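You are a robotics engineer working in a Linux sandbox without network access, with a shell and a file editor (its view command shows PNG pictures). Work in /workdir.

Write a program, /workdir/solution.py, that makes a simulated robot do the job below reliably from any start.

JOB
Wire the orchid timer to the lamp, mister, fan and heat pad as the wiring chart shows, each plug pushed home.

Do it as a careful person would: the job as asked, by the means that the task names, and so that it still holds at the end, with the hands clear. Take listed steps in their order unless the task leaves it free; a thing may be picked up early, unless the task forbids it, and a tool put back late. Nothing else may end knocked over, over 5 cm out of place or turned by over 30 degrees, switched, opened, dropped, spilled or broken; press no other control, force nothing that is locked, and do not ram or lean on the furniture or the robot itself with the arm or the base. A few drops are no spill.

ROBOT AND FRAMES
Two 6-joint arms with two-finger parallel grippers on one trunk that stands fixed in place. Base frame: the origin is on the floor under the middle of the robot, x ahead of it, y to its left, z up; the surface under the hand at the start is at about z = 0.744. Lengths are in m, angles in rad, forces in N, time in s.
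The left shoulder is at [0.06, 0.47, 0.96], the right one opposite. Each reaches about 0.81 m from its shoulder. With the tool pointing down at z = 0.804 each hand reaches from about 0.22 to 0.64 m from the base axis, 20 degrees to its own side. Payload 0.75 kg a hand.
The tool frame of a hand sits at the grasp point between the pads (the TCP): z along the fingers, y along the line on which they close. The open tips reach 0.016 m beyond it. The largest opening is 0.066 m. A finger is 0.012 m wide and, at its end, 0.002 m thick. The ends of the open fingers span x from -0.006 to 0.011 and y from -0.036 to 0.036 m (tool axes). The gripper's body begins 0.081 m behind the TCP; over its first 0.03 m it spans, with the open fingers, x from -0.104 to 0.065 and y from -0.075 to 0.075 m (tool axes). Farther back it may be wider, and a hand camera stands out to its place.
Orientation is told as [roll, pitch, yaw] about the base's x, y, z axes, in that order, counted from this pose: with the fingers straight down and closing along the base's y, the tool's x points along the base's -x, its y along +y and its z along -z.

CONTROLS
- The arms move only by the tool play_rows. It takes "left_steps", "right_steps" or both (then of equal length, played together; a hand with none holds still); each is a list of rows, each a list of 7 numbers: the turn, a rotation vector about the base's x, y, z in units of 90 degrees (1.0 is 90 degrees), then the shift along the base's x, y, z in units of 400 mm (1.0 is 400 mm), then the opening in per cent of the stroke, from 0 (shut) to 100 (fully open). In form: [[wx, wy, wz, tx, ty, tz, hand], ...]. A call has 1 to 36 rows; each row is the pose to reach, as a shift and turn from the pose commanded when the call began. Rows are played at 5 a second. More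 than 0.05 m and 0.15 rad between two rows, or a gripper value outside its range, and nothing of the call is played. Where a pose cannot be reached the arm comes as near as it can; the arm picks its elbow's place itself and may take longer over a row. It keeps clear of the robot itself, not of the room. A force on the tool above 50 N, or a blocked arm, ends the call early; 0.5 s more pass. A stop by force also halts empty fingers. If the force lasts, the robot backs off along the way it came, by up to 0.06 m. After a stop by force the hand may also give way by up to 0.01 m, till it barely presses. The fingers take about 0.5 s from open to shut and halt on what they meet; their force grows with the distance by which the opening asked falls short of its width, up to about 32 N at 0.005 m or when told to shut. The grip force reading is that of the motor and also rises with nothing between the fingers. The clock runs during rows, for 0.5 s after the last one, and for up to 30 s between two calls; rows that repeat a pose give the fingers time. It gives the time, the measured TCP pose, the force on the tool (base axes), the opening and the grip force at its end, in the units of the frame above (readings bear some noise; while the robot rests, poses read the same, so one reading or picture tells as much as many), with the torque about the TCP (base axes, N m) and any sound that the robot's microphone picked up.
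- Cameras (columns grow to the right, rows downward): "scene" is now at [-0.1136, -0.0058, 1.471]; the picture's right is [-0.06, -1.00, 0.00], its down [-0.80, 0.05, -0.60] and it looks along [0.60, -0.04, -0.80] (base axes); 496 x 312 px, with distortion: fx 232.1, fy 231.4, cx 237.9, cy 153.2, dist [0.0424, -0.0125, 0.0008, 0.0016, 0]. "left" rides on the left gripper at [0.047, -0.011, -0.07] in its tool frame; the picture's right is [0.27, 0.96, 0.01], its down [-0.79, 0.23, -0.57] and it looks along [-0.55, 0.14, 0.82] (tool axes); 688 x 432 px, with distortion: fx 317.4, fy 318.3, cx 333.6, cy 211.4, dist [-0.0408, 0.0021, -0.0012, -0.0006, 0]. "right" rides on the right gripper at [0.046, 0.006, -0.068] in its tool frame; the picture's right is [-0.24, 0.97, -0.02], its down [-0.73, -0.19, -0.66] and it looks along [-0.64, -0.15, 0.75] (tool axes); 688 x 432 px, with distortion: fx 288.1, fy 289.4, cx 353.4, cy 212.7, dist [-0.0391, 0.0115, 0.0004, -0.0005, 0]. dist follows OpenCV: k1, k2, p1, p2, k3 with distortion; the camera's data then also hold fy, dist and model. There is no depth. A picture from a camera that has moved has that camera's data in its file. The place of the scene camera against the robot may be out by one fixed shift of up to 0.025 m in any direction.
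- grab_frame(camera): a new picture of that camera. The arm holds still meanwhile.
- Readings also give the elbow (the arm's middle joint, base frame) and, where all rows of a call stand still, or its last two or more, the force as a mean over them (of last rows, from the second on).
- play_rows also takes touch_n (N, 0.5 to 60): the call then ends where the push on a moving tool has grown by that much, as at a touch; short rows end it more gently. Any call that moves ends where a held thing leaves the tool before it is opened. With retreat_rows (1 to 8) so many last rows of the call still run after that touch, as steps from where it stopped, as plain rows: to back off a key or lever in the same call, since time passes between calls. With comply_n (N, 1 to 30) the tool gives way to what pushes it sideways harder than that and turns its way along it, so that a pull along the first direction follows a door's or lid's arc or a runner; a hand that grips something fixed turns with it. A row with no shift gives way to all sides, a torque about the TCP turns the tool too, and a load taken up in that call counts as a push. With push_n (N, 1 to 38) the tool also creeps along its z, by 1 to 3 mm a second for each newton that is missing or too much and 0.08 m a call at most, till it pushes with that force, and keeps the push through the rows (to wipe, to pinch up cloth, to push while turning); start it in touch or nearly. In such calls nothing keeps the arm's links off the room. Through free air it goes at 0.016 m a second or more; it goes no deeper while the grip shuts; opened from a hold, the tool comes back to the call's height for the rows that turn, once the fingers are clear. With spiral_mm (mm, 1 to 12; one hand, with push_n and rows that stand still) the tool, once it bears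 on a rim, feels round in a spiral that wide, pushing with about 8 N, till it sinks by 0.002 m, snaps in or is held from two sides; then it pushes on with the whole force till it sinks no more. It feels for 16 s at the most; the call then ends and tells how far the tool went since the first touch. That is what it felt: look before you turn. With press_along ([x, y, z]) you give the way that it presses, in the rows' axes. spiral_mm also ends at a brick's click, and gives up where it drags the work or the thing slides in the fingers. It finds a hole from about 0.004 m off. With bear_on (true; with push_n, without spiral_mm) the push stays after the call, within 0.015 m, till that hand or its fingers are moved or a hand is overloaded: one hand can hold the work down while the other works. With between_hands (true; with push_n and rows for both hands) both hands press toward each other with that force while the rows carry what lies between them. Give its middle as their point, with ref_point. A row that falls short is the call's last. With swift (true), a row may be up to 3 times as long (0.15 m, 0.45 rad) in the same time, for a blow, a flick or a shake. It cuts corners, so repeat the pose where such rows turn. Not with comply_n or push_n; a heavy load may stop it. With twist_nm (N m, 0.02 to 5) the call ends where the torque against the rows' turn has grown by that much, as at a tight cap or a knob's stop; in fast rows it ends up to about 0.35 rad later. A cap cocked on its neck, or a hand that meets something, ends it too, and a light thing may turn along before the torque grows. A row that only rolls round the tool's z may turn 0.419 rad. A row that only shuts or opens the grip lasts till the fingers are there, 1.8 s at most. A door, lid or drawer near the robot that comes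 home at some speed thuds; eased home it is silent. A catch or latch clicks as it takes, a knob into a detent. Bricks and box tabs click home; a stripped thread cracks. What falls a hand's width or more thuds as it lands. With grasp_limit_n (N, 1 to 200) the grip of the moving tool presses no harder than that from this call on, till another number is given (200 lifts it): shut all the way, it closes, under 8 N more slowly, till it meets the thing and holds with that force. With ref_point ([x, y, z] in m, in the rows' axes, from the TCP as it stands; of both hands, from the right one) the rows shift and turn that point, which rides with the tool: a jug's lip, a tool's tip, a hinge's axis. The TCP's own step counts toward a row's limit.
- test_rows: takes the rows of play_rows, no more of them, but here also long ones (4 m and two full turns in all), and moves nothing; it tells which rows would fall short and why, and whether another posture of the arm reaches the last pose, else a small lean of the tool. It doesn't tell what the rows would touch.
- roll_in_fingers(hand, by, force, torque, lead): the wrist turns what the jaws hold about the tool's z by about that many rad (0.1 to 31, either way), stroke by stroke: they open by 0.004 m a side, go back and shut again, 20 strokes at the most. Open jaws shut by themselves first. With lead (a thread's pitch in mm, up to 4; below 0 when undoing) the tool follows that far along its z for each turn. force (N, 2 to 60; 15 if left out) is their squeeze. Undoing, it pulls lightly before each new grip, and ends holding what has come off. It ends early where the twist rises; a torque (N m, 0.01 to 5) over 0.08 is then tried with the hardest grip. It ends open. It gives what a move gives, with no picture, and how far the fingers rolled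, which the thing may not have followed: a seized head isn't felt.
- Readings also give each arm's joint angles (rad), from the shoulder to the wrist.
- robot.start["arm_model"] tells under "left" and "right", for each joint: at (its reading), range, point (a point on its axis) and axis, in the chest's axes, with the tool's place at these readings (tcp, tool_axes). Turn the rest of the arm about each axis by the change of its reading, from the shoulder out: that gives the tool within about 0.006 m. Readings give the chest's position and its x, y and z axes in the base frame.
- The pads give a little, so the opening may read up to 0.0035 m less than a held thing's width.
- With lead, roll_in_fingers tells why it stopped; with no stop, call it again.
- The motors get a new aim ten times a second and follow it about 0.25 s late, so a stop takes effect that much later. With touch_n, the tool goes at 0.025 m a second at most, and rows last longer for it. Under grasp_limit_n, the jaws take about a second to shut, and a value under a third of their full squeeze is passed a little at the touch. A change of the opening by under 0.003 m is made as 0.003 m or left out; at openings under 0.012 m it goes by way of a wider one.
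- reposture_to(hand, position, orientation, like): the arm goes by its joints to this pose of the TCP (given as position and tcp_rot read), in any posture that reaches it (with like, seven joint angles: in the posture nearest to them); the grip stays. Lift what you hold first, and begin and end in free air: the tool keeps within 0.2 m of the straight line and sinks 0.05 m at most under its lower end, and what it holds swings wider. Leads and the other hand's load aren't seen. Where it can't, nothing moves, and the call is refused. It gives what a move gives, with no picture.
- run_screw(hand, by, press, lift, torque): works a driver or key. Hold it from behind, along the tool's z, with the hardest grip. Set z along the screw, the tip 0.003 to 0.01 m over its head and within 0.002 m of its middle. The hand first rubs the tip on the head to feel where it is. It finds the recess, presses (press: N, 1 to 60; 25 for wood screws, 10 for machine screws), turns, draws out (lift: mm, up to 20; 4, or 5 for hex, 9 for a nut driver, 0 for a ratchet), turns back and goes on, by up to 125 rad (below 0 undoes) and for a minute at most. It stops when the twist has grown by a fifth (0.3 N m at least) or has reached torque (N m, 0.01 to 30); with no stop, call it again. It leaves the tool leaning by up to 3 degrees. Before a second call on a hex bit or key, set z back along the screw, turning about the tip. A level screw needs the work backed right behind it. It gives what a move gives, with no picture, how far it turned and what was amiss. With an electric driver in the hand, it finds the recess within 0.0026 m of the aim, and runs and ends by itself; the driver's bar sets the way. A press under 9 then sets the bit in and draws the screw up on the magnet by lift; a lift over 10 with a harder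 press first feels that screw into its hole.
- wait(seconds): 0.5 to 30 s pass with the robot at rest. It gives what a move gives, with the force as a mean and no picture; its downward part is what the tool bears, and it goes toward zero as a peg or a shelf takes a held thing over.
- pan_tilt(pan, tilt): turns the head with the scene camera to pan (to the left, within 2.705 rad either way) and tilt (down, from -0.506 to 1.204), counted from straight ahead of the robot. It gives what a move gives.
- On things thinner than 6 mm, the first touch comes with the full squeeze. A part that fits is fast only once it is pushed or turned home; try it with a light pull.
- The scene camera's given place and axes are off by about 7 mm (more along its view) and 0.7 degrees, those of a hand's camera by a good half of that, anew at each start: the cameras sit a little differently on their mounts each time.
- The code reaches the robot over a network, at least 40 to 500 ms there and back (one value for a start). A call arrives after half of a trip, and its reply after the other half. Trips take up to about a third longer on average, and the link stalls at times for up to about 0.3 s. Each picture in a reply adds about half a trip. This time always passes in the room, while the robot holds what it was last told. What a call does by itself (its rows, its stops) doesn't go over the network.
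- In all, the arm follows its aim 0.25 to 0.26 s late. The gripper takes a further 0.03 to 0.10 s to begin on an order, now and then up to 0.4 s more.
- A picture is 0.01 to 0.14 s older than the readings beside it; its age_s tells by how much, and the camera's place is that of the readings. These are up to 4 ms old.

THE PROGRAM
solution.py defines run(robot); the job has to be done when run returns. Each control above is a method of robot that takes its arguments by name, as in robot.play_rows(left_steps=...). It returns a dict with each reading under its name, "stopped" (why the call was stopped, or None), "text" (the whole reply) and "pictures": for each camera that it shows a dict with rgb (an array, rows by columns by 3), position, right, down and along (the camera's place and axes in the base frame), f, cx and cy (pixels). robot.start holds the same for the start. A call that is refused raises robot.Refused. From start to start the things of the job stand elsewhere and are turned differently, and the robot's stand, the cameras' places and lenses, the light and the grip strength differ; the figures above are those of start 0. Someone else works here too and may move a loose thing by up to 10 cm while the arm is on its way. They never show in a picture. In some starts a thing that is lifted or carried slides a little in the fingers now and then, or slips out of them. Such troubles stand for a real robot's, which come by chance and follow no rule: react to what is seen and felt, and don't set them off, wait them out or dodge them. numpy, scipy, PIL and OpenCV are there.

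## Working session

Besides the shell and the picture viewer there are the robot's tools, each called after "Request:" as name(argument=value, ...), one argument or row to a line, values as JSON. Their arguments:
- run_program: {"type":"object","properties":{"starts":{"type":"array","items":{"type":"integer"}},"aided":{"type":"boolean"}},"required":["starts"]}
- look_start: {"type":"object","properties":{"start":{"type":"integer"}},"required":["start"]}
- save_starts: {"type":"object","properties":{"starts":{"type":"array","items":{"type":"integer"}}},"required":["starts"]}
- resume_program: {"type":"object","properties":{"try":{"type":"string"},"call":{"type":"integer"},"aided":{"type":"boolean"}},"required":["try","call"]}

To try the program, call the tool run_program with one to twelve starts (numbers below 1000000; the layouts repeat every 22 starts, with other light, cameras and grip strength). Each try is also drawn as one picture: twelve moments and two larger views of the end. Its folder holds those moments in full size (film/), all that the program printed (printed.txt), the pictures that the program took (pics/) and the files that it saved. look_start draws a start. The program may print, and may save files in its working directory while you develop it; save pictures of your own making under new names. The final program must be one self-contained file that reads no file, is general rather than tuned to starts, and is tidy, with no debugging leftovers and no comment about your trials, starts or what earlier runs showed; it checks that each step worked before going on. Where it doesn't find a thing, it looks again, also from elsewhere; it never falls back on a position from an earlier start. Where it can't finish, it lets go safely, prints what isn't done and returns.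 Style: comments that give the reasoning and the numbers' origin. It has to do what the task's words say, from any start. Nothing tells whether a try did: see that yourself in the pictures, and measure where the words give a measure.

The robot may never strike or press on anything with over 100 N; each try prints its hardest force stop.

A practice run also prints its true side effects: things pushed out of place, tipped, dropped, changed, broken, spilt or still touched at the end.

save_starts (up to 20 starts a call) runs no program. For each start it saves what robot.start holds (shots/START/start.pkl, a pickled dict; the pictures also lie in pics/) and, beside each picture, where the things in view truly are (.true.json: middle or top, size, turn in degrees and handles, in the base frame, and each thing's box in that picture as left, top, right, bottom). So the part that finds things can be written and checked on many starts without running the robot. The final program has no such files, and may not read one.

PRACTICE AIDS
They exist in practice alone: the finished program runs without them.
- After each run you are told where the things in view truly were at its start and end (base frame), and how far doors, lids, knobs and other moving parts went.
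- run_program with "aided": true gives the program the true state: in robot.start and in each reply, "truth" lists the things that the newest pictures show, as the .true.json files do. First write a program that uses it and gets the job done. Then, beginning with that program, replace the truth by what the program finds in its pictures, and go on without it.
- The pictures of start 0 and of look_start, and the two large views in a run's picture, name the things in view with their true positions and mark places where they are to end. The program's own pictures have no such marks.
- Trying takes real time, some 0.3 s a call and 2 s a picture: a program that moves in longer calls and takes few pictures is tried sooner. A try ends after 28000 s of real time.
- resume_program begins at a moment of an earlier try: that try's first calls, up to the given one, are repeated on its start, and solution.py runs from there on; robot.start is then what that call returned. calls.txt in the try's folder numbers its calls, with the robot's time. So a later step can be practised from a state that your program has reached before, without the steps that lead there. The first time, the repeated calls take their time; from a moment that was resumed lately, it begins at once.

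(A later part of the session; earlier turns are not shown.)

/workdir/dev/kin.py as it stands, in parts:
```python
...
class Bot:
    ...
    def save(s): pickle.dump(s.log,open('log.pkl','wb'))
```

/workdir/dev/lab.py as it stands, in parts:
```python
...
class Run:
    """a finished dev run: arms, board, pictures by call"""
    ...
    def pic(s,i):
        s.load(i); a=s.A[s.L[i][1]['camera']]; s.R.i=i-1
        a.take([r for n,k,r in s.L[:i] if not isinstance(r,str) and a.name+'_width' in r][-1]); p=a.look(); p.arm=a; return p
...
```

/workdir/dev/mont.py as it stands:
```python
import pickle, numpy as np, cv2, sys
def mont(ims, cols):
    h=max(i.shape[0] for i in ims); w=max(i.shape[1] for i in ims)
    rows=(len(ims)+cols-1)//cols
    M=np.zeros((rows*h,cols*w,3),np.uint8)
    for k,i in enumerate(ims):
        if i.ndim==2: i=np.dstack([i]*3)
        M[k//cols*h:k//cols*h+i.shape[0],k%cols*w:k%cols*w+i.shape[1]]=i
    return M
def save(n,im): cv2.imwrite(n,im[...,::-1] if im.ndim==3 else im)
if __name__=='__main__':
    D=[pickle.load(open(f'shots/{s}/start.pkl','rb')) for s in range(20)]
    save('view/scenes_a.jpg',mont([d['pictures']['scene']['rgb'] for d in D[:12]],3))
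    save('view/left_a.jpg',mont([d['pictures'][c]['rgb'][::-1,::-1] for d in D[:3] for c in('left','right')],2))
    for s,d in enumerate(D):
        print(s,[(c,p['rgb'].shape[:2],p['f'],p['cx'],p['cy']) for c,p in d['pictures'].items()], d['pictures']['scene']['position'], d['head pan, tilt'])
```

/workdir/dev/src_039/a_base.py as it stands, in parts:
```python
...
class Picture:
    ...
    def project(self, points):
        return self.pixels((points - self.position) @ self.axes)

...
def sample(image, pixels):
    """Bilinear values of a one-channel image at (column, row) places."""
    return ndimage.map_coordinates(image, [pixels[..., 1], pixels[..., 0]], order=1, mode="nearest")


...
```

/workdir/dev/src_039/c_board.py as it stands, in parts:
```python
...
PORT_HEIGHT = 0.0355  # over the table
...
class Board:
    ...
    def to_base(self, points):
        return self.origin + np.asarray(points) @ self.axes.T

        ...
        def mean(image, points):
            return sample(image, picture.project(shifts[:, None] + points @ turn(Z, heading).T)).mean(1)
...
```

View /workdir/view/a.png

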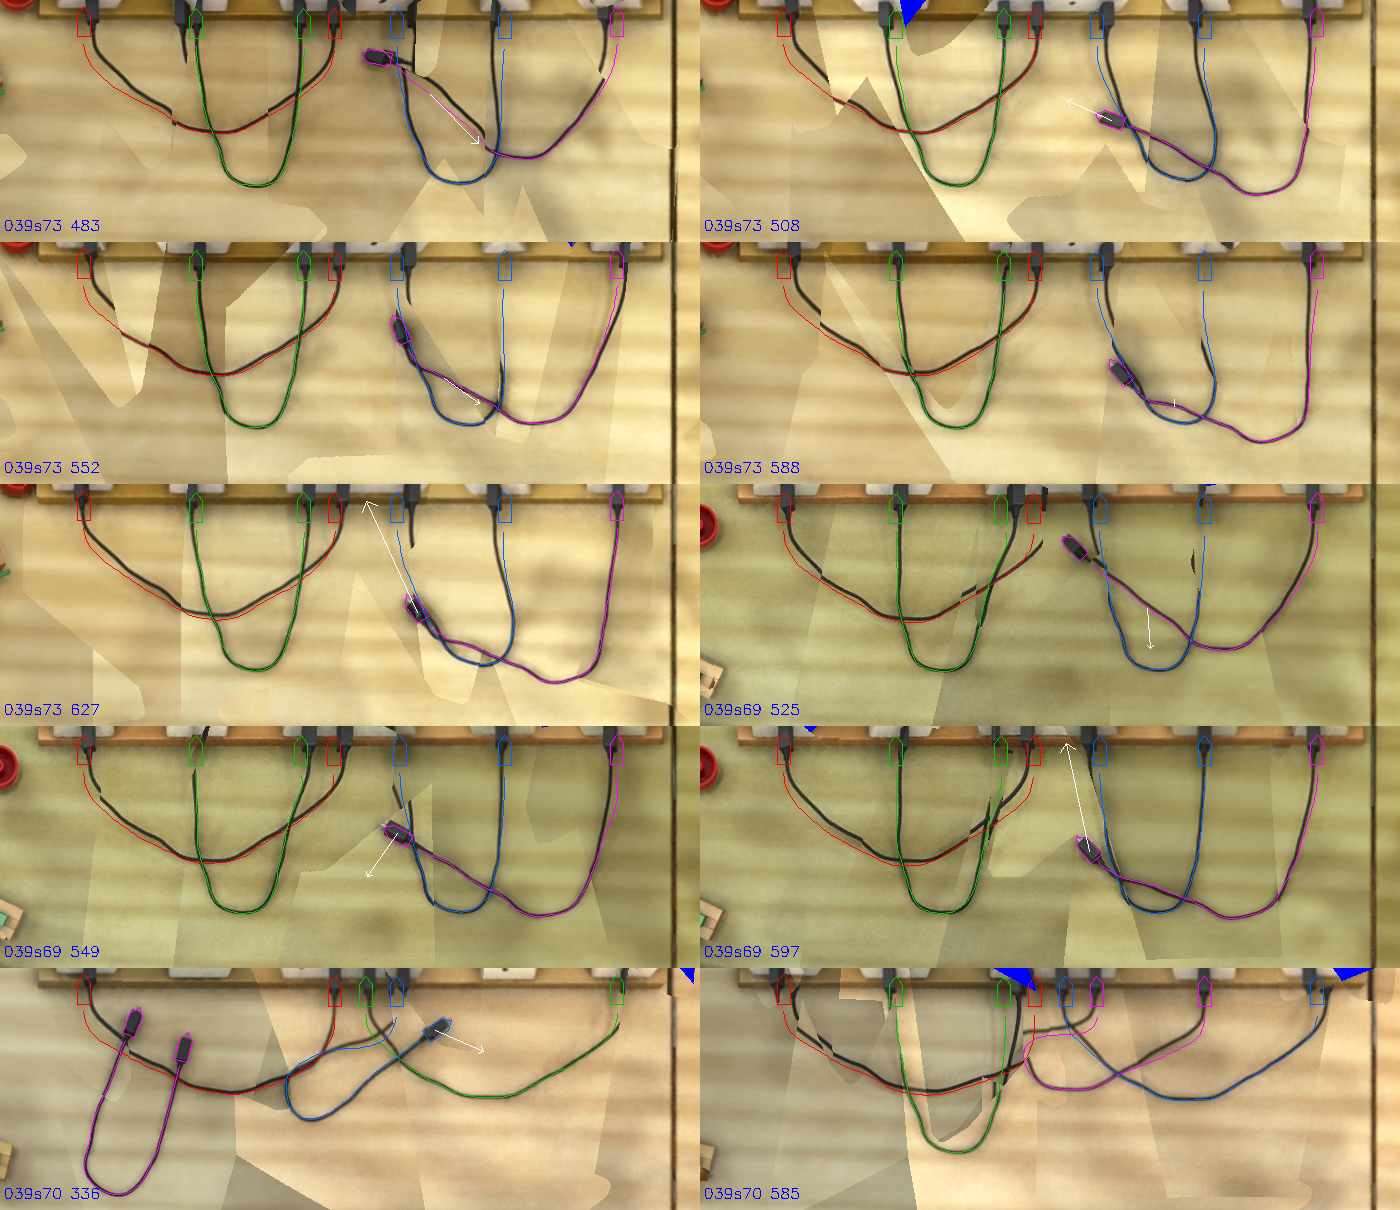

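```bash
cd /workdir; python3 - <<'E'
exec(open('dev/lab.py').read())
r=Run('039s69')
best=None
for i,(n,k,x) in enumerate(r.L[:60]):
    if n=='grab_frame' and k['camera']!='scene':
        p=r.pic(i); ups,sides=np.meshgrid(np.arange(0.30,0.0,-0.0006),np.arange(0.3,-0.3,-0.0006),indexing='ij'); card=r.b.to_base(np.dstack([0.2+0.35*ups,sides,0.94*ups-PORT_HEIGHT])); px=p.project(card)
        s=(sample(p.free_view,px[:250:10,::10])>1).mean()
        if best is None or s>best[0]: best=s,cv2.remap(p.rgb,px.astype(np.float32),None,cv2.INTER_CUBIC)
save('view/a.png',best[1])
E
```

```text
(no output)
```

View /workdir/view/a.png

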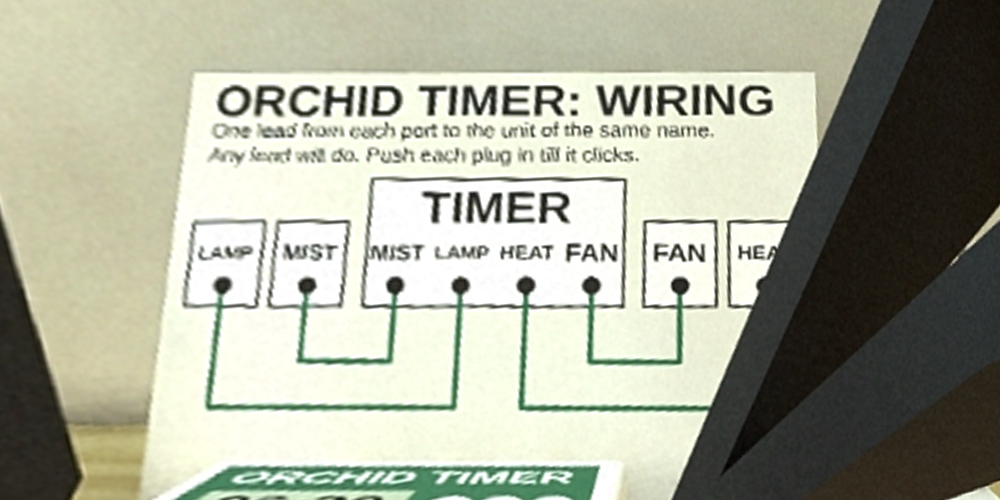

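```bash
cd /workdir && wc src/*.py && cat src/g_job.py
```

```text
   127    645   4675 src/a_base.py
   304   2161  17002 src/b_arm.py
   220   1444  11843 src/c_board.py
    56    451   3655 src/c_chart.py
   355   2812  22033 src/d_leads.py
   106    656   5382 src/e_close.py
   346   2886  21979 src/f_plan.py
   414   2459  21919 src/g_job.py
  1928  13514 108488 total


# ---------------------------------------------------------------- a held plug at its port

def spoke(count):
    """Directions across the port's axis, each turned on by the golden angle; the first is down."""
    return np.array([np.sin(2.4 * count), -np.cos(2.4 * count)])


class Plugging:
    """Works a held plug into a port, or out of it. Places are those of the pin's tip,
    counted from the port's mouth along the board's axes."""

    def __init__(self, arm, hold, board, port, lean):
        self.arm, self.hold, self.board, self.lean = arm, hold, board, lean
        self.mouth = board.to_base(board.ports[port]) - 0.0008 * UP  # the 5 mm pin lies at the bottom of a 6.5 mm hole
        self.tip = np.array([PIN_TIP * board.scale, 0, 0])
        self.snapped = False

    def tool_pose(self, *place):
        return self.hold.tool_pose(self.mouth + self.board.axes @ (place - self.tip), self.board.axes @ turn(X, -self.lean))

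    def pin(self):
        return (self.arm.point(self.hold.point(self.tip)) - self.mouth) @ self.board.axes

    def play(self, aim, rows):
        """Goes over to a new aim, listening for the plug. Tells whether the arm got through."""
        reply = self.arm.play(np.linspace(self.arm.aim, aim, rows + 1)[1:])
        self.snapped |= "snap" in reply["text"] or "click" in reply["text"]
        return not reply["stopped"]

    def press(self, force, line):
        """Presses with this force, with the pin aimed at this line. Aiming deeper would not do:
        the joints differ so in stiffness that the force would point far off the axis. So each
        joint is led by just what its share of the force takes."""
        arm, point = self.arm, self.hold.point(self.tip)
        aim = arm.aim_for(arm.joints, arm.joints_for(*self.tool_pose(self.pin()[X] + np.copysign(0.002, force[X]), *line)))
        # An arm that trails its aim by 0.08 m counts as blocked. Short of that, the force
        # is turned toward the line from the shoulder, along which the arm is stiff.
        forces = force + force[X] * grid([0], -arm.side * np.arange(0, 0.8, 0.02), [0])
        aims = aim + np.array([arm.bend(point, self.board.axes @ each) for each in forces])
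        through = self.play(aims[np.maximum(length(arm.pose(aims)[0] - arm.pose()[0]), 0.07).argmin()], 2)
        note("push", arm=arm.name, force=force[X], tip=self.pin(), felt=arm.force @ self.board.axes, lag=arm.aim - arm.joints, steer=force * [0, 1, 1], offset=line)  #DEV
        return through

    def ease(self):
        self.play(self.arm.joints + self.arm.lead(self.arm.joints, 0), 5)
        note("ease", tip=self.pin(), felt=self.arm.force @ self.board.axes)  #DEV

    def find_mouth(self):
        """Brings the pin up lightly and, if it bears on the housing, feels
        round in a spiral till it sinks in. Tells whether it did."""
        self.arm.settle(*self.tool_pose(-0.003, 0, 0), 0.002)
        aside = np.zeros(2)  # the sideways force, which builds up while the pin is off its line
        for count in range(22):
            line = 0.0007 * np.sqrt(max(count - 4, 0)) * spoke(count)
            aside = np.clip(aside + (line - self.pin()[1:]) * [300, 500], -4, 4)
            self.press(np.r_[min(count, 5), aside], line)
            if self.pin()[X] > 0.002:
                return True
        return False

    def rock(self, sense, limit):
        """Pushes (sense 1) or pulls (-1) till the plug snaps in or the pin is past the limit, harder each time that
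        it sticks. As a person would, it rocks the plug meanwhile, which keeps the pin from wedging in its bore."""
        force, hardest = 5, 0
        for count in range(32):
            pin = self.pin()
            if self.snapped or sense * (pin[X] - limit) > 0 or length(pin[1:]) > 0.007:
                return
            # Sideways the hand follows the pin. Up and down the plug can pivot between the pads, so it follows only half.
            line = pin[1:] * [1, 0.5] + 0.0012 * spoke(count)
            aside = np.clip(1500 * (line - pin[1:]), -3, 3)
            if not self.press(np.r_[sense * force, aside], line):
                return
            # The arm stops itself at a reading of 50 N, which includes its joints' friction.
            hardest = max(hardest, length(self.arm.force))
            if force < 35 and hardest < 45 and sense * (self.pin()[X] - pin[X]) < 0.001:
                force += 1.5

    def push_home(self):
        """A plug snaps in at a depth of 10 mm, under some 10 to 25 N. The
        readings run ahead by up to 3 mm; by more only if the fingers slip."""
        if self.find_mouth():
            self.rock(1, 0.015)
        if not self.snapped: note("in", call=self.arm.look().call)  #DEV
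        self.ease()

    def back_out(self):
        self.rock(-1, 0.002)
        self.arm.move(*self.tool_pose(min(self.pin()[X], -0.015), 0, 0), 0.05)


# ---------------------------------------------------------------- the job

class Job:
    def __init__(self, robot):
        self.robot = robot
        self.arms = left, right = Arm(robot, "left"), Arm(robot, "right")
        left.other, right.other = right, left
        self.board = self.wiring = self.views = None
        self.plugs = []  # as last seen, or as last left
        self.wired = []  # the plugs of finished leads, as they were when finished
        self.snapped = {}  # the ports in which a plug was heard to snap home, with its lean

    # Getting about.

    def solids(self):
        platform = grid([PLATFORM_EDGE], np.arange(-0.6, 0.6, 0.01), [0.84])
        return np.vstack([platform, board_solids(self.board)]) if self.board else platform

    def travel(self, arm, goal, speed=0.16):
        """Takes an arm to these joints, with a detour toward the robot if the straight
        way passes close to something. The other arm makes way first."""
        if goal is not arm.rest:
            self.park(arm.other)
        solids = self.solids()

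        def clearances(way):
            path = np.vstack([arm.path(a, b, 0.15) for a, b in zip([arm.joints] + way, way)])
            return hand_clearance(*arm.pose(path), arm.opening, solids)

        way, direct = [goal], clearances([goal])
        enough = min(0.02, direct[0] - 0.002, direct[-1] - 0.002)
        if direct.min() < enough:
            position, axes = arm.forward((arm.joints + goal) / 2)
            detours = arm.inverse(position + grid([0, -0.05, -0.1, -0.15], [0], [0, 0.04]), axes)
            detours = detours[comfortable(detours) & (arm.rearmost(detours) > KEEP_OUT)]
            way = max([way] + [[detour, goal] for detour in detours], key=lambda way: min(clearances(way).min(), enough))
            note("detour", room=clearances(way).min(), direct=direct.min(), enough=enough)  #DEV
        for posture in way:
            arm.go(posture, speed)

    def park(self, arm):
        if abs(arm.joints - arm.rest).max() > 0.1:
            self.travel(arm, arm.rest)
        if arm.adrift:
            arm.anchor()

    def look_from(self, arm, joints):
        arm.opening = FULL_OPENING
        if arm.adrift:
            self.park(arm)
        self.travel(arm, joints)
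        return arm.look()

    # Finding things.

    def scene_views(self):
        """Pictures from the head: as it stands, and then turned this way and that."""
        for pose in (None, (0.0, 0.8), (0.25, 0.95), (-0.25, 0.95), (0.0, 0.6)):
            if pose:
                self.robot.pan_tilt(pan=pose[0], tilt=pose[1])
            yield Picture(self.robot.grab_frame(camera="scene")["pictures"]["scene"])

    def calibrate(self, rough):
        """Calibrates both arms on the ports of a board that is roughly known. Tells whether that worked."""
        calibration = Calibration(rough, self.arms)
        self.board = rough
        for arm in self.arms:
            pictures, used = [], 0
            while used < 8:
                views = calibration.telling_views(arm, [picture.joints for picture in pictures], 3)
                if not views or len(pictures) >= 18:
                    self.park(arm)
                    return False
                pictures += [self.look_from(arm, joints) for joints in views]
                arm.find_fingers(pictures)
                used = calibration.fit(arm, pictures)
                self.board = calibration.board
        return True

    def chart_views(self, scene):
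        yield scene
        for arm in self.arms:
            yield self.look_from(arm, chart_view(arm, self.board))
            self.park(arm)
        yield from self.scene_views()

    def get_bearings(self):
        for arm in self.arms:
            self.park(arm)
        for scene in self.scene_views():
            rough = find_board(scene)
            if rough and self.calibrate(rough):
                break
        else:
            raise Trouble("the timer and its ports were not found")
        self.wiring = next(filter(None, (read_chart(picture, self.board) for picture in self.chart_views(scene))), None)
        if not self.wiring:
            raise Trouble("the wiring chart could not be read")
        self.views = survey_views(self.arms, self.board)
        note("cal", board=self.board.values, arms=[(a.errors, a.camera_shift, a.glare, a.black) for a in self.arms], wiring=self.wiring)  #DEV

    def look_at(self, plug, arms, holds):
        """A picture of a plug from a little above and aside of where one of
        these arms would have one of these holds on it. Returns the arm as well."""
        views, solids = [], self.solids()
        for arm, hold in itertools.product(arms, holds):
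            position, axes = hold.tool_pose(plug.centre, plug.axes)
            places = position + 0.02 * UP + grid([0, 0.015, 0.03], [-0.045, -0.025, 0, 0.025, 0.045], [-0.045]) @ axes.T
            joints = arm.joints_for(places, axes)
            ends = arm.would_see(joints[:, None], plug.to_base(grid([TAIL, 0, PIN_TIP], [0], [0])))
            merit = (10 * comfortable(joints) + 300 * np.minimum(hand_clearance(places, axes, FULL_OPENING, solids), 0.012)
                     + np.minimum(sample(arm.free_view, ends).min(1) / 30, 1) + 20 * abs(plug.to_plug(places)[:, Y]))
            views += [(value + 0.2 * np.random.random(), arm, posture) for value, posture in zip(merit, joints)]
        _, arm, joints = max(views, key=lambda view: view[0])
        return arm, self.look_from(arm, joints)

    def gap(self, plug):
        """How far a plug in its port is seen to stand out; infinite if there is none."""
        arm, picture = self.look_at(plug_in(self.board, plug.port), self.arms, map(hold_at, TILTS[6::3]))
        pose, share = fit_plug(arm, [picture], Pose(plug.centre, plug.axes),
                               np.diag([0.004, 0.0005, 0.0005, 0.2, 0.08, 0.05]), self.board.scale)
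        note("home", arm=arm.name, port=plug.port, call=picture.call, gap=-plug.to_plug(pose.centre)[X], share=share, centre=pose.centre, axes=pose.axes)  #DEV
        return -plug.to_plug(pose.centre)[X] if share > 0.45 else np.inf

    def survey(self, thorough):
        """Looks the table over. Ports that do not look as they were left get a close look; in a
        thorough survey all filled ones do. Returns the survey and the plugs that are in but not home."""
        # The arm that is already out looks first.
        order = sorted(self.views, key=lambda view: -abs(view[0].joints - view[0].rest).max())
        survey = Survey(self.board, [(arm, self.look_from(arm, joints)) for arm, joints in order])
        seated = []
        for port in range(len(PORTS)):
            plug = plug_in(self.board, port, self.snapped.get(port, 0.0))
            filled = port in self.snapped
            if (filled and thorough) or survey.shows(plug) != filled:
                gap = self.gap(plug)
                filled = gap < np.inf
                # The close look is good to about 2 mm.
                if gap > 0.004:
                    self.snapped.pop(port, None)
            if filled:
                seated.append(plug)
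        # A lead that was surely wired right stays in mind, even if one survey makes something else of it.
        self.wired = [plug for plug in self.plugs + self.wired if plug.certainty > SURE
                      and {plug.port, plug.mate.port} in map(set, self.wiring) and {plug.port, plug.mate.port} <= set(self.snapped)]
        survey.pair_up(seated, self.plugs + self.wired)
        self.plugs = survey.plugs
        note("survey", views=[(a.name, p.call) for (a, _), p in zip(order, survey.pictures)], plugs=[(p.centre, p.heading, p.port, self.plugs.index(p.mate), p.certainty, p.cable, p.doubt, p.lean, p.sight) for p in self.plugs])  #DEV
        return survey, [plug for plug in seated if plug.port not in self.snapped]

    # Handling a plug.

    def locate(self, arm, plug, pictures):
        """Takes a plug's pose from close pictures. Its cable may hold it nose down, or another one prop it up."""
        spread = np.diag([0.003, 0.003, 0, 0.2, 0.25, 0.12])
        spread[Z, :3] = 0.006 * plug.sight @ plug.axes
        pose, share = fit_plug(arm, pictures, Pose(plug.centre, plug.axes), spread, self.board.scale)
        note("fit", arm=arm.name, centre=pose.centre, axes=pose.axes, share=share, calls=[p.call for p in pictures])  #DEV
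        if share < 0.45:
            raise Trouble("a plug was not where it had been seen")
        plug.centre, (plug.heading, plug.pitch) = pose.centre, pose.angles()

    def pick(self, arm, plug, hold, pictures):
        """Takes a plug, closing in on it by sight. Returns the hold that it got."""
        position, axes = hold.tool_pose(plug.centre, plug.axes)
        if abs(arm.joints_for(position, axes) - arm.joints).max() > 0.6:
            self.travel(arm, arm.joints_for(position + 0.05 * UP, axes))
        arm.opening = NARROW
        for height in (0.018, 0.002):
            arm.settle(*hold.tool_pose(plug.centre + height * UP, plug.axes), 0.0015)
            pictures.append(arm.look())
            self.locate(arm, plug, pictures)
        arm.move(*hold.tool_pose(plug.centre - 0.001 * UP, plug.axes))
        arm.grip(0)
        if not 0.009 < arm.width < 0.0185:
            raise Trouble("the fingers did not close on the plug alone")
        hold = Pose(plug.centre, plug.axes).in_tool(*arm.pose())
        # The pads have centred the plug and squared it up.
        along = hold.axes[:, X] * [1, 0, 1] / length(hold.axes[::2, X])
        across = [0, np.sign(hold.axes[Y, Y]), 0]
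        note("hold", arm=arm.name, centre=hold.centre, axes=hold.axes, width=arm.width)  #DEV
        return Pose(hold.centre * [1, 0, 1], np.array([along, across, np.cross(along, across)]).T)

    def drag(self, step):
        """Draws a plug along the table by its cable, with the fingers passing just over the other leads."""
        arm = step.arm
        (start, start_axes), (end, end_axes) = (step.hold.tool_pose(place.centre, place.axes) for place in (step.grasp, step.spot))
        arm.opening = NARROW
        self.travel(arm, arm.joints_for(start + 0.05 * UP, start_axes))
        arm.settle(start + 0.012 * UP, start_axes, 0.002)
        arm.move(start - 0.0005 * UP, start_axes, 0.06)
        # On the 4 mm cable this is a grip of some 4 N, too light to tear it.
        arm.grip(0.0025)
        note("pinch", arm=arm.name, width=arm.width, call=arm.look().call)  #DEV
        if arm.width > 0.0065:
            raise Trouble("the fingers did not close on the cable alone")
        arm.move(start + 0.016 * UP, start_axes, 0.06)
        arm.move(end + 0.016 * UP, end_axes, 0.06)
        arm.move(end + 0.002 * UP, end_axes, 0.06)

    def rise(self, arm, extra=0.0):
        """Backs off along the fingers and upward, by some extra height if there is room for it."""
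        position, axes = arm.pose()
        lower, higher = position + 0.025 * (UP - axes[:, Z]) + np.outer([0, extra], UP)
        roomy = hand_clearance(higher, axes, NARROW, self.solids()) > 0.01 and comfortable(arm.joints_for(higher, axes))
        arm.move(higher if roomy else lower, axes, 0.1)

    def check_hold(self, arm, hold):
        """The hold as the hand's camera shows it. Between the pads a plug can slide and pitch."""
        picture = arm.look()
        # A plug that its twisted cable had stood on edge is held across its corners, 17 mm wide instead of 12.
        roll = np.r_[0, 0, 0, np.pi / 4 * (arm.width > 0.0145), 0, 0]
        pose, share = fit_plug(arm, [picture], hold.moved(roll).in_base(*arm.pose(picture.joints)),
                               np.diag([0.003, 0.0003, 0.002, 0.005, 0.12, 0.005]), self.board.scale)
        seen = pose.in_tool(*arm.pose(picture.joints))  #DEV
        note("check", arm=arm.name, call=picture.call, before=(hold.centre, hold.axes), centre=seen.centre, axes=seen.axes, share=share)  #DEV
        if share < 0.45 or arm.width < 0.009:
            raise Trouble("a plug slipped in the fingers")
        return pose.moved(-roll).in_tool(*arm.pose(picture.joints))

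    def lay_down(self, step):
        position, axes = step.hold.tool_pose(step.spot.centre, step.spot.axes)
        self.travel(step.arm, step.arm.joints_for(position + 0.045 * UP, axes), 0.12)
        step.arm.move(position + 0.002 * UP, axes, 0.06)
        step.plug.centre, step.plug.heading = step.spot.centre, step.spot.heading

    def seat(self, planner, step, hold):
        arm, plug = step.arm, step.plug
        for _ in range(3):
            plugging = Plugging(arm, hold, self.board, step.port, planner.lean_for(arm, hold, step.port))
            self.travel(arm, arm.joints_for(*plugging.tool_pose(-0.03, 0, 0.025)), 0.12)
            arm.settle(*plugging.tool_pose(-0.012, 0, 0), 0.002)
            note("front", arm=arm.name, port=step.port, tilt=np.arctan2(hold.axes[Z, X], -hold.axes[X, X]), lean=plugging.lean)  #DEV
            before = plugging.pin()
            hold = plugging.hold = self.check_hold(arm, hold)
            if length(plugging.pin() - before) < 0.003:
                break
        plugging.push_home()
        if not plugging.snapped:
            plugging.back_out()
            raise Trouble("a plug did not snap home")
        self.snapped[step.port] = plugging.lean
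        plug.centre, plug.heading, plug.port = plug_in(self.board, step.port).centre, self.board.heading, step.port

    def carry(self, planner, step, pictures):
        arm, plug = step.arm, step.plug
        hold = self.pick(arm, plug, step.hold, pictures)
        if plug.port is not None:
            self.snapped.pop(plug.port, None)
            Plugging(arm, hold, self.board, plug.port, plug.lean).back_out()
            plug.port = None
        try:
            self.rise(arm)
            if step.direct:
                self.seat(planner, step, hold)
        finally:
            if plug.port is None and arm.width > 0.001:
                self.lay_down(step)

    def carry_out(self, planner, step):
        """Whatever happens, it ends with the plug set down and the fingers clear of it."""
        arm, plug, pictures = step.arm, step.plug, []
        if step.grasp is plug:
            pictures.append(self.look_at(plug, [arm], [step.hold])[1])
            self.locate(arm, plug, pictures)
            step = planner.amended(step)
        print(LOG[0], arm.name[0], step.port if step.direct else "pull" if plug.port is not None else "shift" if step.grasp is plug else "drag", end="; ")  #DEV
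        note("step", arm=arm.name, port=step.port, direct=step.direct, plug=(plug.centre, plug.heading, plug.port), grasp=step.grasp.centre, spot=(step.spot.centre, step.spot.heading), cost=step.cost)  #DEV
        try:
            if step.grasp is plug:
                self.carry(planner, step, pictures)
            else:
                self.drag(step)
        finally:
            if arm.opening < NARROW:
                arm.grip(NARROW)
            if arm.opening == NARROW:
                # A wired loop may stand higher than the ports, and would catch a finger that left aslant.
                self.rise(arm, 0.04)

    def work(self):
        """Looks, does one step, and looks again, until all plugs are seen to be home and rightly paired."""
        self.get_bearings()
        stalls, most = 0, -1
        while stalls < 12:
            stalls, most = (0, len(self.snapped)) if len(self.snapped) > most else (stalls + 0.5, most)
            if stalls > 1:
                self.views = survey_views(self.arms, self.board)
            gc.collect()  # a survey takes 50 MB, which the planner's caches would keep
            try:
                survey, faulty = self.survey(thorough=stalls >= 2 or len(self.snapped) == len(PORTS))
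                planner = Planner(survey, self.arms, self.solids(), self.wiring, stalls)
                faulty += planner.miswired()
                if len(self.snapped) == len(PORTS) and not faulty:
                    return
                self.carry_out(planner, planner.next_step(faulty))
            except Trouble as trouble:
                stalls += 0.5
                print(f"Looking again: {trouble}.")
                note("trouble", text=str(trouble))  #DEV
        raise Trouble("over a dozen steps in a row got no further")

    def withdraw(self):
        """Takes both hands clear, with a second try for an arm that is stopped on its way."""
        for arm in 2 * self.arms:
            try:
                self.park(arm)
            except Trouble as trouble:
                print(f"Not yet clear: {trouble}.")


def run(robot):
    job = Job(robot)
    try:
        job.work()
        print("All eight plugs are home, as the chart shows.")
    except Trouble as trouble:
        undone = [name for port, name in enumerate(PORT_NAMES) if port not in job.snapped]
        print(f"Not finished: {trouble}. Still without a plug that is home: {', '.join(undone) or 'no port, but the pairing is in doubt'}.")
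    finally:
        job.withdraw()
```

```bash
cd /workdir && cat src/f_plan.py
```

```text
# ---------------------------------------------------------------- what to do next

TILTS = np.arange(-10, 36, 2.5) * DEG
LEANS = np.arange(-35, 36, 5) * DEG
NARROW = 0.021  # the opening that takes a plug with 4 mm to spare on each side

# The arm takes the plug with this hold, at the grasp (the plug itself or a place on its cable), and pushes
# it into the port if the step is direct. If not, or if that fails, it lays the plug down at the spot.
Step = collections.namedtuple("Step", "cost arm plug hold grasp spot port direct", defaults=[None] * 7)


def hold_at(tilt, backward=False):
    """The hold on a plug that is taken off the table with the finger tips just touching it.
    The pads then bear a little behind the body's middle, which leaves its front free."""
    axes = np.swapaxes(hand_axes(np.pi * backward, tilt), -1, -2)
    pad, down = np.array([0, 0, 0.0105]), -axes[..., Z]
    lowest = np.max(down @ (np.array([[0.011, 0, 0.016], [-0.0015, 0, 0.016]]) - pad).T, -1)
    return Pose(pad + (lowest - BODY[Z])[..., None] * down, axes)


def strain(arm, position, axes):
    """A cost for working at these poses: 0 if easy, infinite if the arm cannot get there and away again."""
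    joints = arm.joints_for(position, axes)
    cost = (np.maximum((joints[..., 2] - 1.0) / -0.2, 0) ** 2 + np.maximum((joints[..., 4] - 0.5) / -0.15, 0) ** 2
            + np.maximum((abs(joints[..., 3]) - 1.2) / 0.6, 0) ** 2)
    cost += 3 * crowding(arm.rearmost(joints), KEEP_OUT, KEEP_OUT + 0.025)
    away = [arm.joints_for(position + 0.05 * way, axes) for way in (UP, -axes[..., Z])]
    return np.where(comfortable(np.array(away + [joints])).all(0), cost, np.inf)


def crowding(clearance, least, ample):
    """A cost that rises from 0 at ample clearance to 2 at the least that will do, and is infinite below."""
    return np.where(clearance < least, np.inf, 2 * np.maximum((ample - clearance) / (ample - least), 0) ** 2)


def passes_over(start, places, points, margin=0.007):
    """Whether the straight ways from the start to these places pass over any of the points, or end within the margin."""
    apart = cKDTree(points[:, :2]).query(np.linspace(start, places, 40)[..., :2], distance_upper_bound=margin)[0]
    return np.any(apart.T < np.linspace(0.007, margin, 40), -1)


def meetings(cable, other):
    """The indices into each of two cables at which they cross or touch."""
    return np.nonzero(length(cable[:, None, :2] - other[:, :2]) < 0.005)


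def twists(plug, places):
    """Whether a plug would be carried over its own lead on the way to these places, which leaves a twist in it."""
    mate = plug.mate.to_base(grid([-0.01, 0, 0.01], [0], [0]))
    return passes_over(plug.centre, places, np.vstack([plug.cable[15:], mate]))


def loop(plug):
    """Where a plug's lead crosses or touches itself, as two indices into its cable; None if it does not."""
    apart = length(plug.cable[:, None, :2] - plug.cable[:, :2]) + np.tri(len(plug.cable), k=15)
    return np.unravel_index(apart.argmin(), apart.shape) if apart.min() < 0.005 else None


def turning(cable):
    """By how much a stretch of cable turns to the left, all in all."""
    return wrap(np.diff(bearing(np.diff(cable, axis=0)))).sum()


def cheapest(steps):
    return min(steps, key=lambda step: step.cost, default=Step(np.inf))


class Planner:
    """Chooses the next step from a survey. The longer the job has stalled, the
    more it puts up with, and the more chance has a say, so that it tries something else."""

    def __init__(self, survey, arms, solids, wiring, stalls):
        self.survey, self.board, self.plugs, self.arms, self.stalls = survey, survey.board, survey.plugs, arms, stalls
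        self.partner = dict(wiring + [pair[::-1] for pair in wiring])
        self.seated = {plug.port: plug for plug in self.plugs if plug.port is not None}
        self.free = frozenset(self.partner) - set(self.seated)
        self.loose = [plug for plug in self.plugs if plug.port is None]
        self.table = self.board.origin[Z] - PORT_HEIGHT
        box = grid(np.linspace(-0.03, 0.012, 8), [-0.007, 0.007], [-0.007, 0.007])
        self.solids = {port: plug.to_base(box) for port, plug in self.seated.items()}
        self.solids["room"] = np.vstack([solids, survey.clutter, survey.clutter + 0.015 * UP])
        self.over, self.port_costs, self.picking_costs = map(functools.cache, (self.over, self.port_costs, self.picking_costs))

    def whim(self, *shape):
        return 3 * max(self.stalls - 1, 0) * np.random.random(shape)

    # How the cables lie.

    def over(self, plug, index, other, other_index):
        """How likely it is that the plug's cable is the upper one where it meets the other's; that lies 4 mm higher."""
        (height, error), (other_height, other_error) = self.survey.height(plug.cable, index), self.survey.height(other.cable, other_index)
        return (1 + np.tanh(0.002 * (height - other_height) / (error ** 2 + other_error ** 2))) / 2

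    def upper_end(self, plug):
        """Whether the plug's lead crosses itself with this end on top."""
        return bool(loop(plug)) and self.over(plug, loop(plug)[0], plug, loop(plug)[1]) > 0.85

    def tangling(self, plug, places):
        """What it costs in loops and twists to lay the plug at these places."""
        if not self.upper_end(plug):
            return (3 + 12 * self.upper_end(plug.mate)) * twists(plug, places)
        # The loop opens when the upper end is lifted back to its own side of the lower one.
        ring = plug.cable[slice(*loop(plug))]
        aside = (places - plug.mate.centre) @ turn(Z, bearing(plug.mate.centre - ring[len(ring) // 2]))[:, Y]
        return 200 * np.clip(0.06 - np.sign(turning(ring)) * aside, 0, 0.1)

    def snagging(self, plug, grasp, places):
        """What it costs to take a lead from the grasp to these places across other leads. If it passes
        under such a lead, it is wound round it, and a wired one is lifted and pulled taut."""
        costs = 0
        for other in set(self.plugs) - {plug, plug.mate}:
            own, others = meetings(grasp.cable, other.cable)
            under = 1 - self.over(grasp, own[0], other, others[0]) if len(own) else 0
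            costs += (0.1 + under) * (3 if other.port is None else 12) * passes_over(grasp.centre, places, other.cable, 0.02)
        return costs

    # What a pose of the hand costs.

    def litter(self, but, stretch):
        """The ground plan of the loose plugs and the cables, but for one plug and a stretch of its cable.
        The sides of the fingers would brush these aside; only their tips must not come down on them."""
        outline = np.vstack([grid(np.linspace(-1, 1, 6), [-1, 1], [0]) * (BODY - 0.002), grid([-0.018, 0.019], [0], [0])])
        points = [plug.to_base(outline) for plug in self.loose if plug is not but] + [np.delete(but.cable, stretch, 0)]
        points += [plug.cable[:len(plug.cable) // 2 + 1] for plug in self.plugs if but not in (plug, plug.mate)]
        return np.vstack(points) * [1, 1, 0] + (self.table + 0.004) * UP

    def cost_at(self, arm, position, axes, port=None):
        solids = np.vstack([points for name, points in self.solids.items() if name != port])
        near = solids[length(solids - position.reshape(-1, 3)[0]) < 0.25]
        lowest = position[..., Z] + np.min(axes[..., Z, :] @ BODY_CORNERS.T, -1)
        return strain(arm, position, axes) + crowding(
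            np.minimum(hand_clearance(position, axes, NARROW, near), lowest - self.table - 0.005), 0.001, 0.008)

    def table_costs(self, arm, holds, thing, litter):
        """The cost of each of these holds on something that lies on the table."""
        position, axes = holds.tool_pose(thing.centre, thing.axes)
        least = -0.002 * max(self.stalls - 2, 0)
        return self.cost_at(arm, position, axes) + crowding(hand_clearance(position, axes, NARROW, litter), least, 0.004)

    def lean_costs(self, arm, holds, port):
        """The cost of each lean of the hand, with these holds on a plug that sits in the port."""
        position, axes = holds.tool_pose(plug_in(self.board, port).centre, self.board.axes @ turn(X, -LEANS))
        return self.cost_at(arm, position, axes, port) + (LEANS / 0.5) ** 2

    def port_costs(self, arm, port):
        """The cost of each tilt and lean of the hand at the port."""
        # The waist is the softest joint, so the push should have little lever about it.
        lever = self.board.to_board(arm.shoulder)[Y] - PORTS[port, Y]
        return self.lean_costs(arm, hold_at(TILTS[:, None]), port) + (lever / 0.4) ** 4 + ((TILTS[:, None] - 0.38) / 0.25) ** 2

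    def lean_for(self, arm, hold, port):
        costs = self.lean_costs(arm, hold, port)
        if costs.min() == np.inf:
            raise Trouble("a plug sat too badly in the fingers to reach its port")
        return LEANS[costs.argmin()]

    # The kinds of step.

    def picking_costs(self, arm, plug, alone):
        """The cost of each tilt of the hand at a loose plug, or what it would be with the other leads gone."""
        return self.table_costs(arm, hold_at(TILTS), plug, np.zeros((0, 3)) if alone else self.litter(plug, slice(4)))

    def seating(self, plug, port, arms=None, alone=False):
        """The best way to take a loose plug straight to a port."""
        steps = []
        for arm in (arms or self.arms) if plug.doubt < np.inf else ():
            at_port = self.port_costs(arm, port).min(1)
            # The hold may come out a little different, so the next tilts should do as well.
            costs = (self.picking_costs(arm, plug, alone) + self.whim(len(TILTS))
                     + at_port + 3 * np.isinf(ndimage.maximum_filter(at_port, 3)))
            steps.append(Step(costs.min(), arm, plug, hold_at(TILTS[costs.argmin()]), plug, plug, port, True))
        return cheapest(steps)

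    def takings(self, plug, arms):
        """All ways to get hold of a plug. Where the fingers cannot get at a loose one, its cable will do."""
        if plug.port is not None:
            return [Step(min(cost, 1000), arm, plug, hold_at(tilt), plug) for arm in arms
                    for tilt, cost in zip(TILTS, np.min(self.port_costs(arm, plug.port) + 50 * abs(LEANS - plug.lean), 1))]
        grasps = [(plug.doubt / 2 + self.whim(), plug, self.litter(plug, slice(4)))]
        for index in range(3, len(plug.cable) // 2 - 3, 2):
            grasp = Plug([*plug.cable[index, :2], self.table + BODY[Z]], bearing(plug.cable[index - 1] - plug.cable[index + 1]))
            grasp.cable = plug.cable[index:]
            aloft = max(plug.cable[index, Z] - grasp.centre[Z], 0)
            # Close to a crossing it may be the wrong cable.
            litter = self.litter(plug, slice(max(index - 6, 0), index + 7))
            lonely = min(length(litter - grasp.centre).min(), 0.03)
            grasps.append((12 + 0.3 * index + 300 * aloft - 200 * lonely + self.whim(), grasp, litter))
        tilts = TILTS[:14:3]
        return [Step(extra + cost + 3 * backward + abs(tilt - 0.15), arm, plug, hold_at(tilt, backward), grasp)
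                for (extra, grasp, litter), arm, backward in itertools.product(grasps, arms, (False, True))
                for tilt, cost in zip(tilts, self.table_costs(arm, hold_at(tilts, backward), grasp, litter))]

    def shifting(self, plug, port, arms=None):
        """The best way to lay a plug on a free spot, pointing at the board, from which it can go to the port."""
        litter = self.litter(plug, slice(50))
        spans = np.arange(-0.22, -0.07, 0.02), np.arange(-0.32, 0.33, 0.02), [BODY[Z] - PORT_HEIGHT], np.linspace(-0.8, 0.8, 5)
        options = grid(*spans)
        centres, headings = self.board.to_base(options[:, :3]), self.board.heading + options[:, 3]
        axes, way = turn(Z, headings), length(centres - plug.centre)
        room = cKDTree(np.vstack([litter, *self.solids.values()])[:, :2]).query(centres[:, :2])[0]
        distance = length(options[:, :3] - PORTS[port])
        costs = (150 * np.maximum(0.045 - room, 0) + 5 * distance + abs(options[:, 3])
                 + 100 * np.maximum(0.06 - way, 0) + 10 * way + self.tangling(plug, centres) + self.whim(len(way))
                 + sum(self.harm(centres, other, other != self.partner[port]) for other in self.free - {port}) / 5)
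        # The way on to the port is reckoned for all spots by the arms' reach, and for the best ones also by the room there.
        tool_poses = hold_at(TILTS).tool_pose(centres[:, None], axes[:, None])
        reach_costs = np.min([strain(arm, *tool_poses) + self.port_costs(arm, port).min(1) for arm in self.arms], (0, 2))
        # Its cable will shift the plug by a centimetre or two and turn it by up to 60 degrees, so the spots nearby count too.
        bounded = np.minimum(reach_costs / 2, 20 + 50 * distance).reshape(*map(len, spans))
        costs += ndimage.uniform_filter(bounded, (3, 3, 1, 9)).ravel()

        @functools.cache
        def onward(index):
            spot = Plug(centres[index], headings[index])
            cost = np.min([self.table_costs(arm, hold_at(TILTS), spot, litter) + self.port_costs(arm, port).min(1) for arm in self.arms])
            return min(cost - min(reach_costs[index], 20), 20) / 2

        best = Step(np.inf)
        for step in sorted(self.takings(plug, arms or self.arms), key=lambda step: step.cost)[:25]:
            # Drawn by its cable, a plug trails behind the hand as on a stiff drawbar, which points back to where it lay.
            drawbar = plug.centre - step.grasp.centre
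            places = centres - length(drawbar) * axes[..., X]
            turned = headings + (0 if step.grasp is plug else wrap(step.grasp.heading - bearing(drawbar)))
            positions, tool_axes = step.hold.tool_pose(places, turn(Z, turned))
            swing = 2 * abs(wrap(bearing(plug.centre - places) - headings)) + abs(wrap(bearing(drawbar) - headings))
            totals = (step.cost + costs + strain(step.arm, positions, tool_axes) + 50 * length(drawbar) * swing
                      + self.snagging(plug, step.grasp, places))
            if plug.mate.port is not None:
                tether = CABLE_LENGTH - Survey.STEP * (len(plug.cable) - len(step.grasp.cable))
                totals[length(places - plug.mate.centre) > 0.9 * tether] = np.inf
            for index in totals.argsort()[:100]:
                if totals[index] < best.cost:
                    cost = totals[index] + onward(index) + self.cost_at(step.arm, positions[index], tool_axes[index])
                    best = cheapest([best, step._replace(cost=cost, spot=Plug(places[index], turned[index]), port=port)])
        return best

    def amended(self, step):
        """The step for the same arm, now that the plug's pose is known from close by."""
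        self.picking_costs.cache_clear()
        new = self.seating(step.plug, step.port, [step.arm]) if step.direct else Step(np.inf)
        new = new if new.cost < np.inf else self.shifting(step.plug, step.port, [step.arm])
        if new.cost == np.inf:
            raise Trouble("a plug lay so that the hand could not take it")
        return new

    # The choice.

    def miswired(self):
        """Seated plugs that are known to share a lead, or a line of the chart, with the wrong one."""
        return [plug for port, plug in self.seated.items() if plug.certainty > max(10 - 3 * self.stalls, 2) and plug.mate.port != self.partner[port]
                and (plug.mate.port is not None or self.partner[port] in self.seated)]

    def harm(self, centres, port, last):
        """What it costs if plugs still lie at these places when the port is filled. Right under it they could
        hardly be seen or taken. If it is the last of its line, the lead settles on about half an ellipse; a plug
        under that is hard to take, and one within it would lift the loop when it is taken out."""
        places, sides = self.board.to_board(centres)[..., :2], PORTS[[port, self.partner[port]], Y]
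        half_axes = np.array([np.sqrt((0.94 * CABLE_LENGTH) ** 2 - min(np.ptp(sides), 0.35) ** 2), np.ptp(sides)]) / 2
        near, within = (length((places - [-0.035, sides.mean()]) / (half_axes + margin)) < 1 for margin in (0.025, -0.025))
        return 12 * (length((places - PORTS[port, :2]) / [0.115, 0.042]) < 1) + last * (6 * near - 3 * within)

    def sweep(self, plug, port, other):
        """What it costs if the other plug is still loose when this one is carried to the port. A cable that lies under
        another sweeps that toward the board, the farther the nearer both plugs are to the crossing."""
        own, others = meetings(plug.cable[:40], other.cable[:60])
        if other in (plug, plug.mate) or not len(own):
            return 0
        shares = (1 - own / 40) * (1 - others / 60)
        way, room = shares.max() * length(self.board.to_board(plug.centre) - PORTS[port]), -0.04 - self.board.to_board(other.centre)[X]
        under = 1 - self.over(plug, own[shares.argmax()], other, others[shares.argmax()])
        return (0.3 + 1.4 * under) * (200 * max(way - max(room, 0), 0) + 40 * way)

    def effort(self, plug, port, alone=True):
        """What it takes to get a plug to a port, with a stop on the way if need be."""
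        # With its ends the wrong way round, the cable would be left with a loop in it.
        winding = turning(plug.cable) + wrap(plug.heading - self.board.heading) - wrap(plug.mate.heading - self.board.heading)
        return (min(self.seating(plug, port, alone=alone).cost, 14) + 15 * length(self.board.to_board(plug.centre) - PORTS[port])
                + 12 * ((winding > 0) != (port < self.partner[port])))

    def plans(self):
        """For each (plug, port) that could be done next, the best order of the rest of the job; the best plan first."""
        pairs = list(itertools.product(self.loose, self.free))
        effort = {pair: self.effort(*pair) for pair in pairs}
        # A plug that has to be drawn into the open anyway should be drawn early, while few cables are about.
        stuck = {plug for plug in self.loose if all(self.picking_costs(arm, plug, True).min() == np.inf for arm in self.arms)}
        harm = {(plug, port, last): self.harm(plug.centre, port, last) + 2 * (plug in stuck) for plug, port in pairs for last in (False, True)}
        sweep = {(*pair, other): self.sweep(*pair, other) for pair in pairs for other in self.loose}
        # If a lead's ends are crossed, the first takes the second along; better to a unit than in among the timer's plugs.
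        beginning = {(plug, port): 20 * twists(plug, plug_in(self.board, port).to_base([-0.03, 0, 0]))
                     + 25 * (bool(loop(plug)) and port in TIMER_PORTS) + 30 * (plug.mate in stuck and self.stalls > 0) for plug, port in pairs}
        # One lead should be finished before the next is begun, all the more if they could be mixed up.
        juggling = 5 if all(plug.certainty > SURE for plug in self.loose) else 10

        @functools.cache
        def options(loose, free, owed):
            """Owed are the second ends of the leads that are begun."""
            fresh = [(plug, port) for plug, port in pairs
                     if len(owed) < 2 + (self.stalls > 2) and {plug, plug.mate} <= loose and {port, self.partner[port]} <= free]
            found = []
            for plug, port in [*owed, *fresh]:
                last = (plug, port) in owed
                then_owed = owed - {(plug, port)} if last else owed | {(plug.mate, self.partner[port])}
                cost, rest = next(iter(options(loose - {plug}, free - {port}, then_owed)), (0, []))
                cost += (effort[plug, port] + sum(harm[other, port, last] + sweep[plug, port, other] for other in loose - {plug})
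                         + (0 if last else beginning[plug, port] + juggling * len(owed)))
                found.append((cost, [(plug, port)] + rest))
            return sorted(found, key=lambda option: option[0])

        def rank(option):
            cost, ((plug, port), *_) = option
            return cost - effort[plug, port] + self.effort(plug, port, False) + min(plug.doubt, 5) + 2 * self.whim()

        owed = frozenset((plug, port) for plug, port in pairs if plug.mate.port == self.partner[port])
        self.ranked = sorted((round(rank(o), 1) for o in options(frozenset(self.loose), self.free, owed)))  #DEV
        return [plan for _, plan in sorted(options(frozenset(self.loose), self.free, owed), key=rank)]

    def steps(self, faulty):
        """Steps that would help, the most wanted first. Some may be impossible."""
        # Of faulty plugs, those of the units come out first; at the timer there is less room.
        for plug in sorted(faulty, key=lambda plug: plug.port in TIMER_PORTS):
            yield self.shifting(plug, plug.port)
        plans = self.plans()
        # Loops are opened early, while there is room.
        for plug, port in plans[0] if plans and self.stalls < 1.5 else ():
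            if self.upper_end(plug):
                step = self.shifting(plug, port)
                yield step if step.cost < np.inf and self.tangling(plug, step.spot.centre) < 8 else Step(np.inf)
        for (plug, port), *rest in plans:
            for other, its_port in rest:
                if self.harm(other.centre, port, False) and self.stalls < 4:
                    yield self.shifting(other, its_port)
            if self.stalls < 3 or np.random.random() < 0.7:
                yield self.seating(plug, port)
            yield self.shifting(plug, port)
        # A lead that is free at both ends can be drawn out farther.
        for plug in self.loose:
            if plug.mate.port is not None and self.stalls >= 1:
                yield self.shifting(plug.mate, plug.mate.port)

    def next_step(self, faulty):
        for step in self.steps(faulty):
            if step.cost < np.inf:
                return step
        raise Trouble("no plug that is still to go in was found within reach")
```

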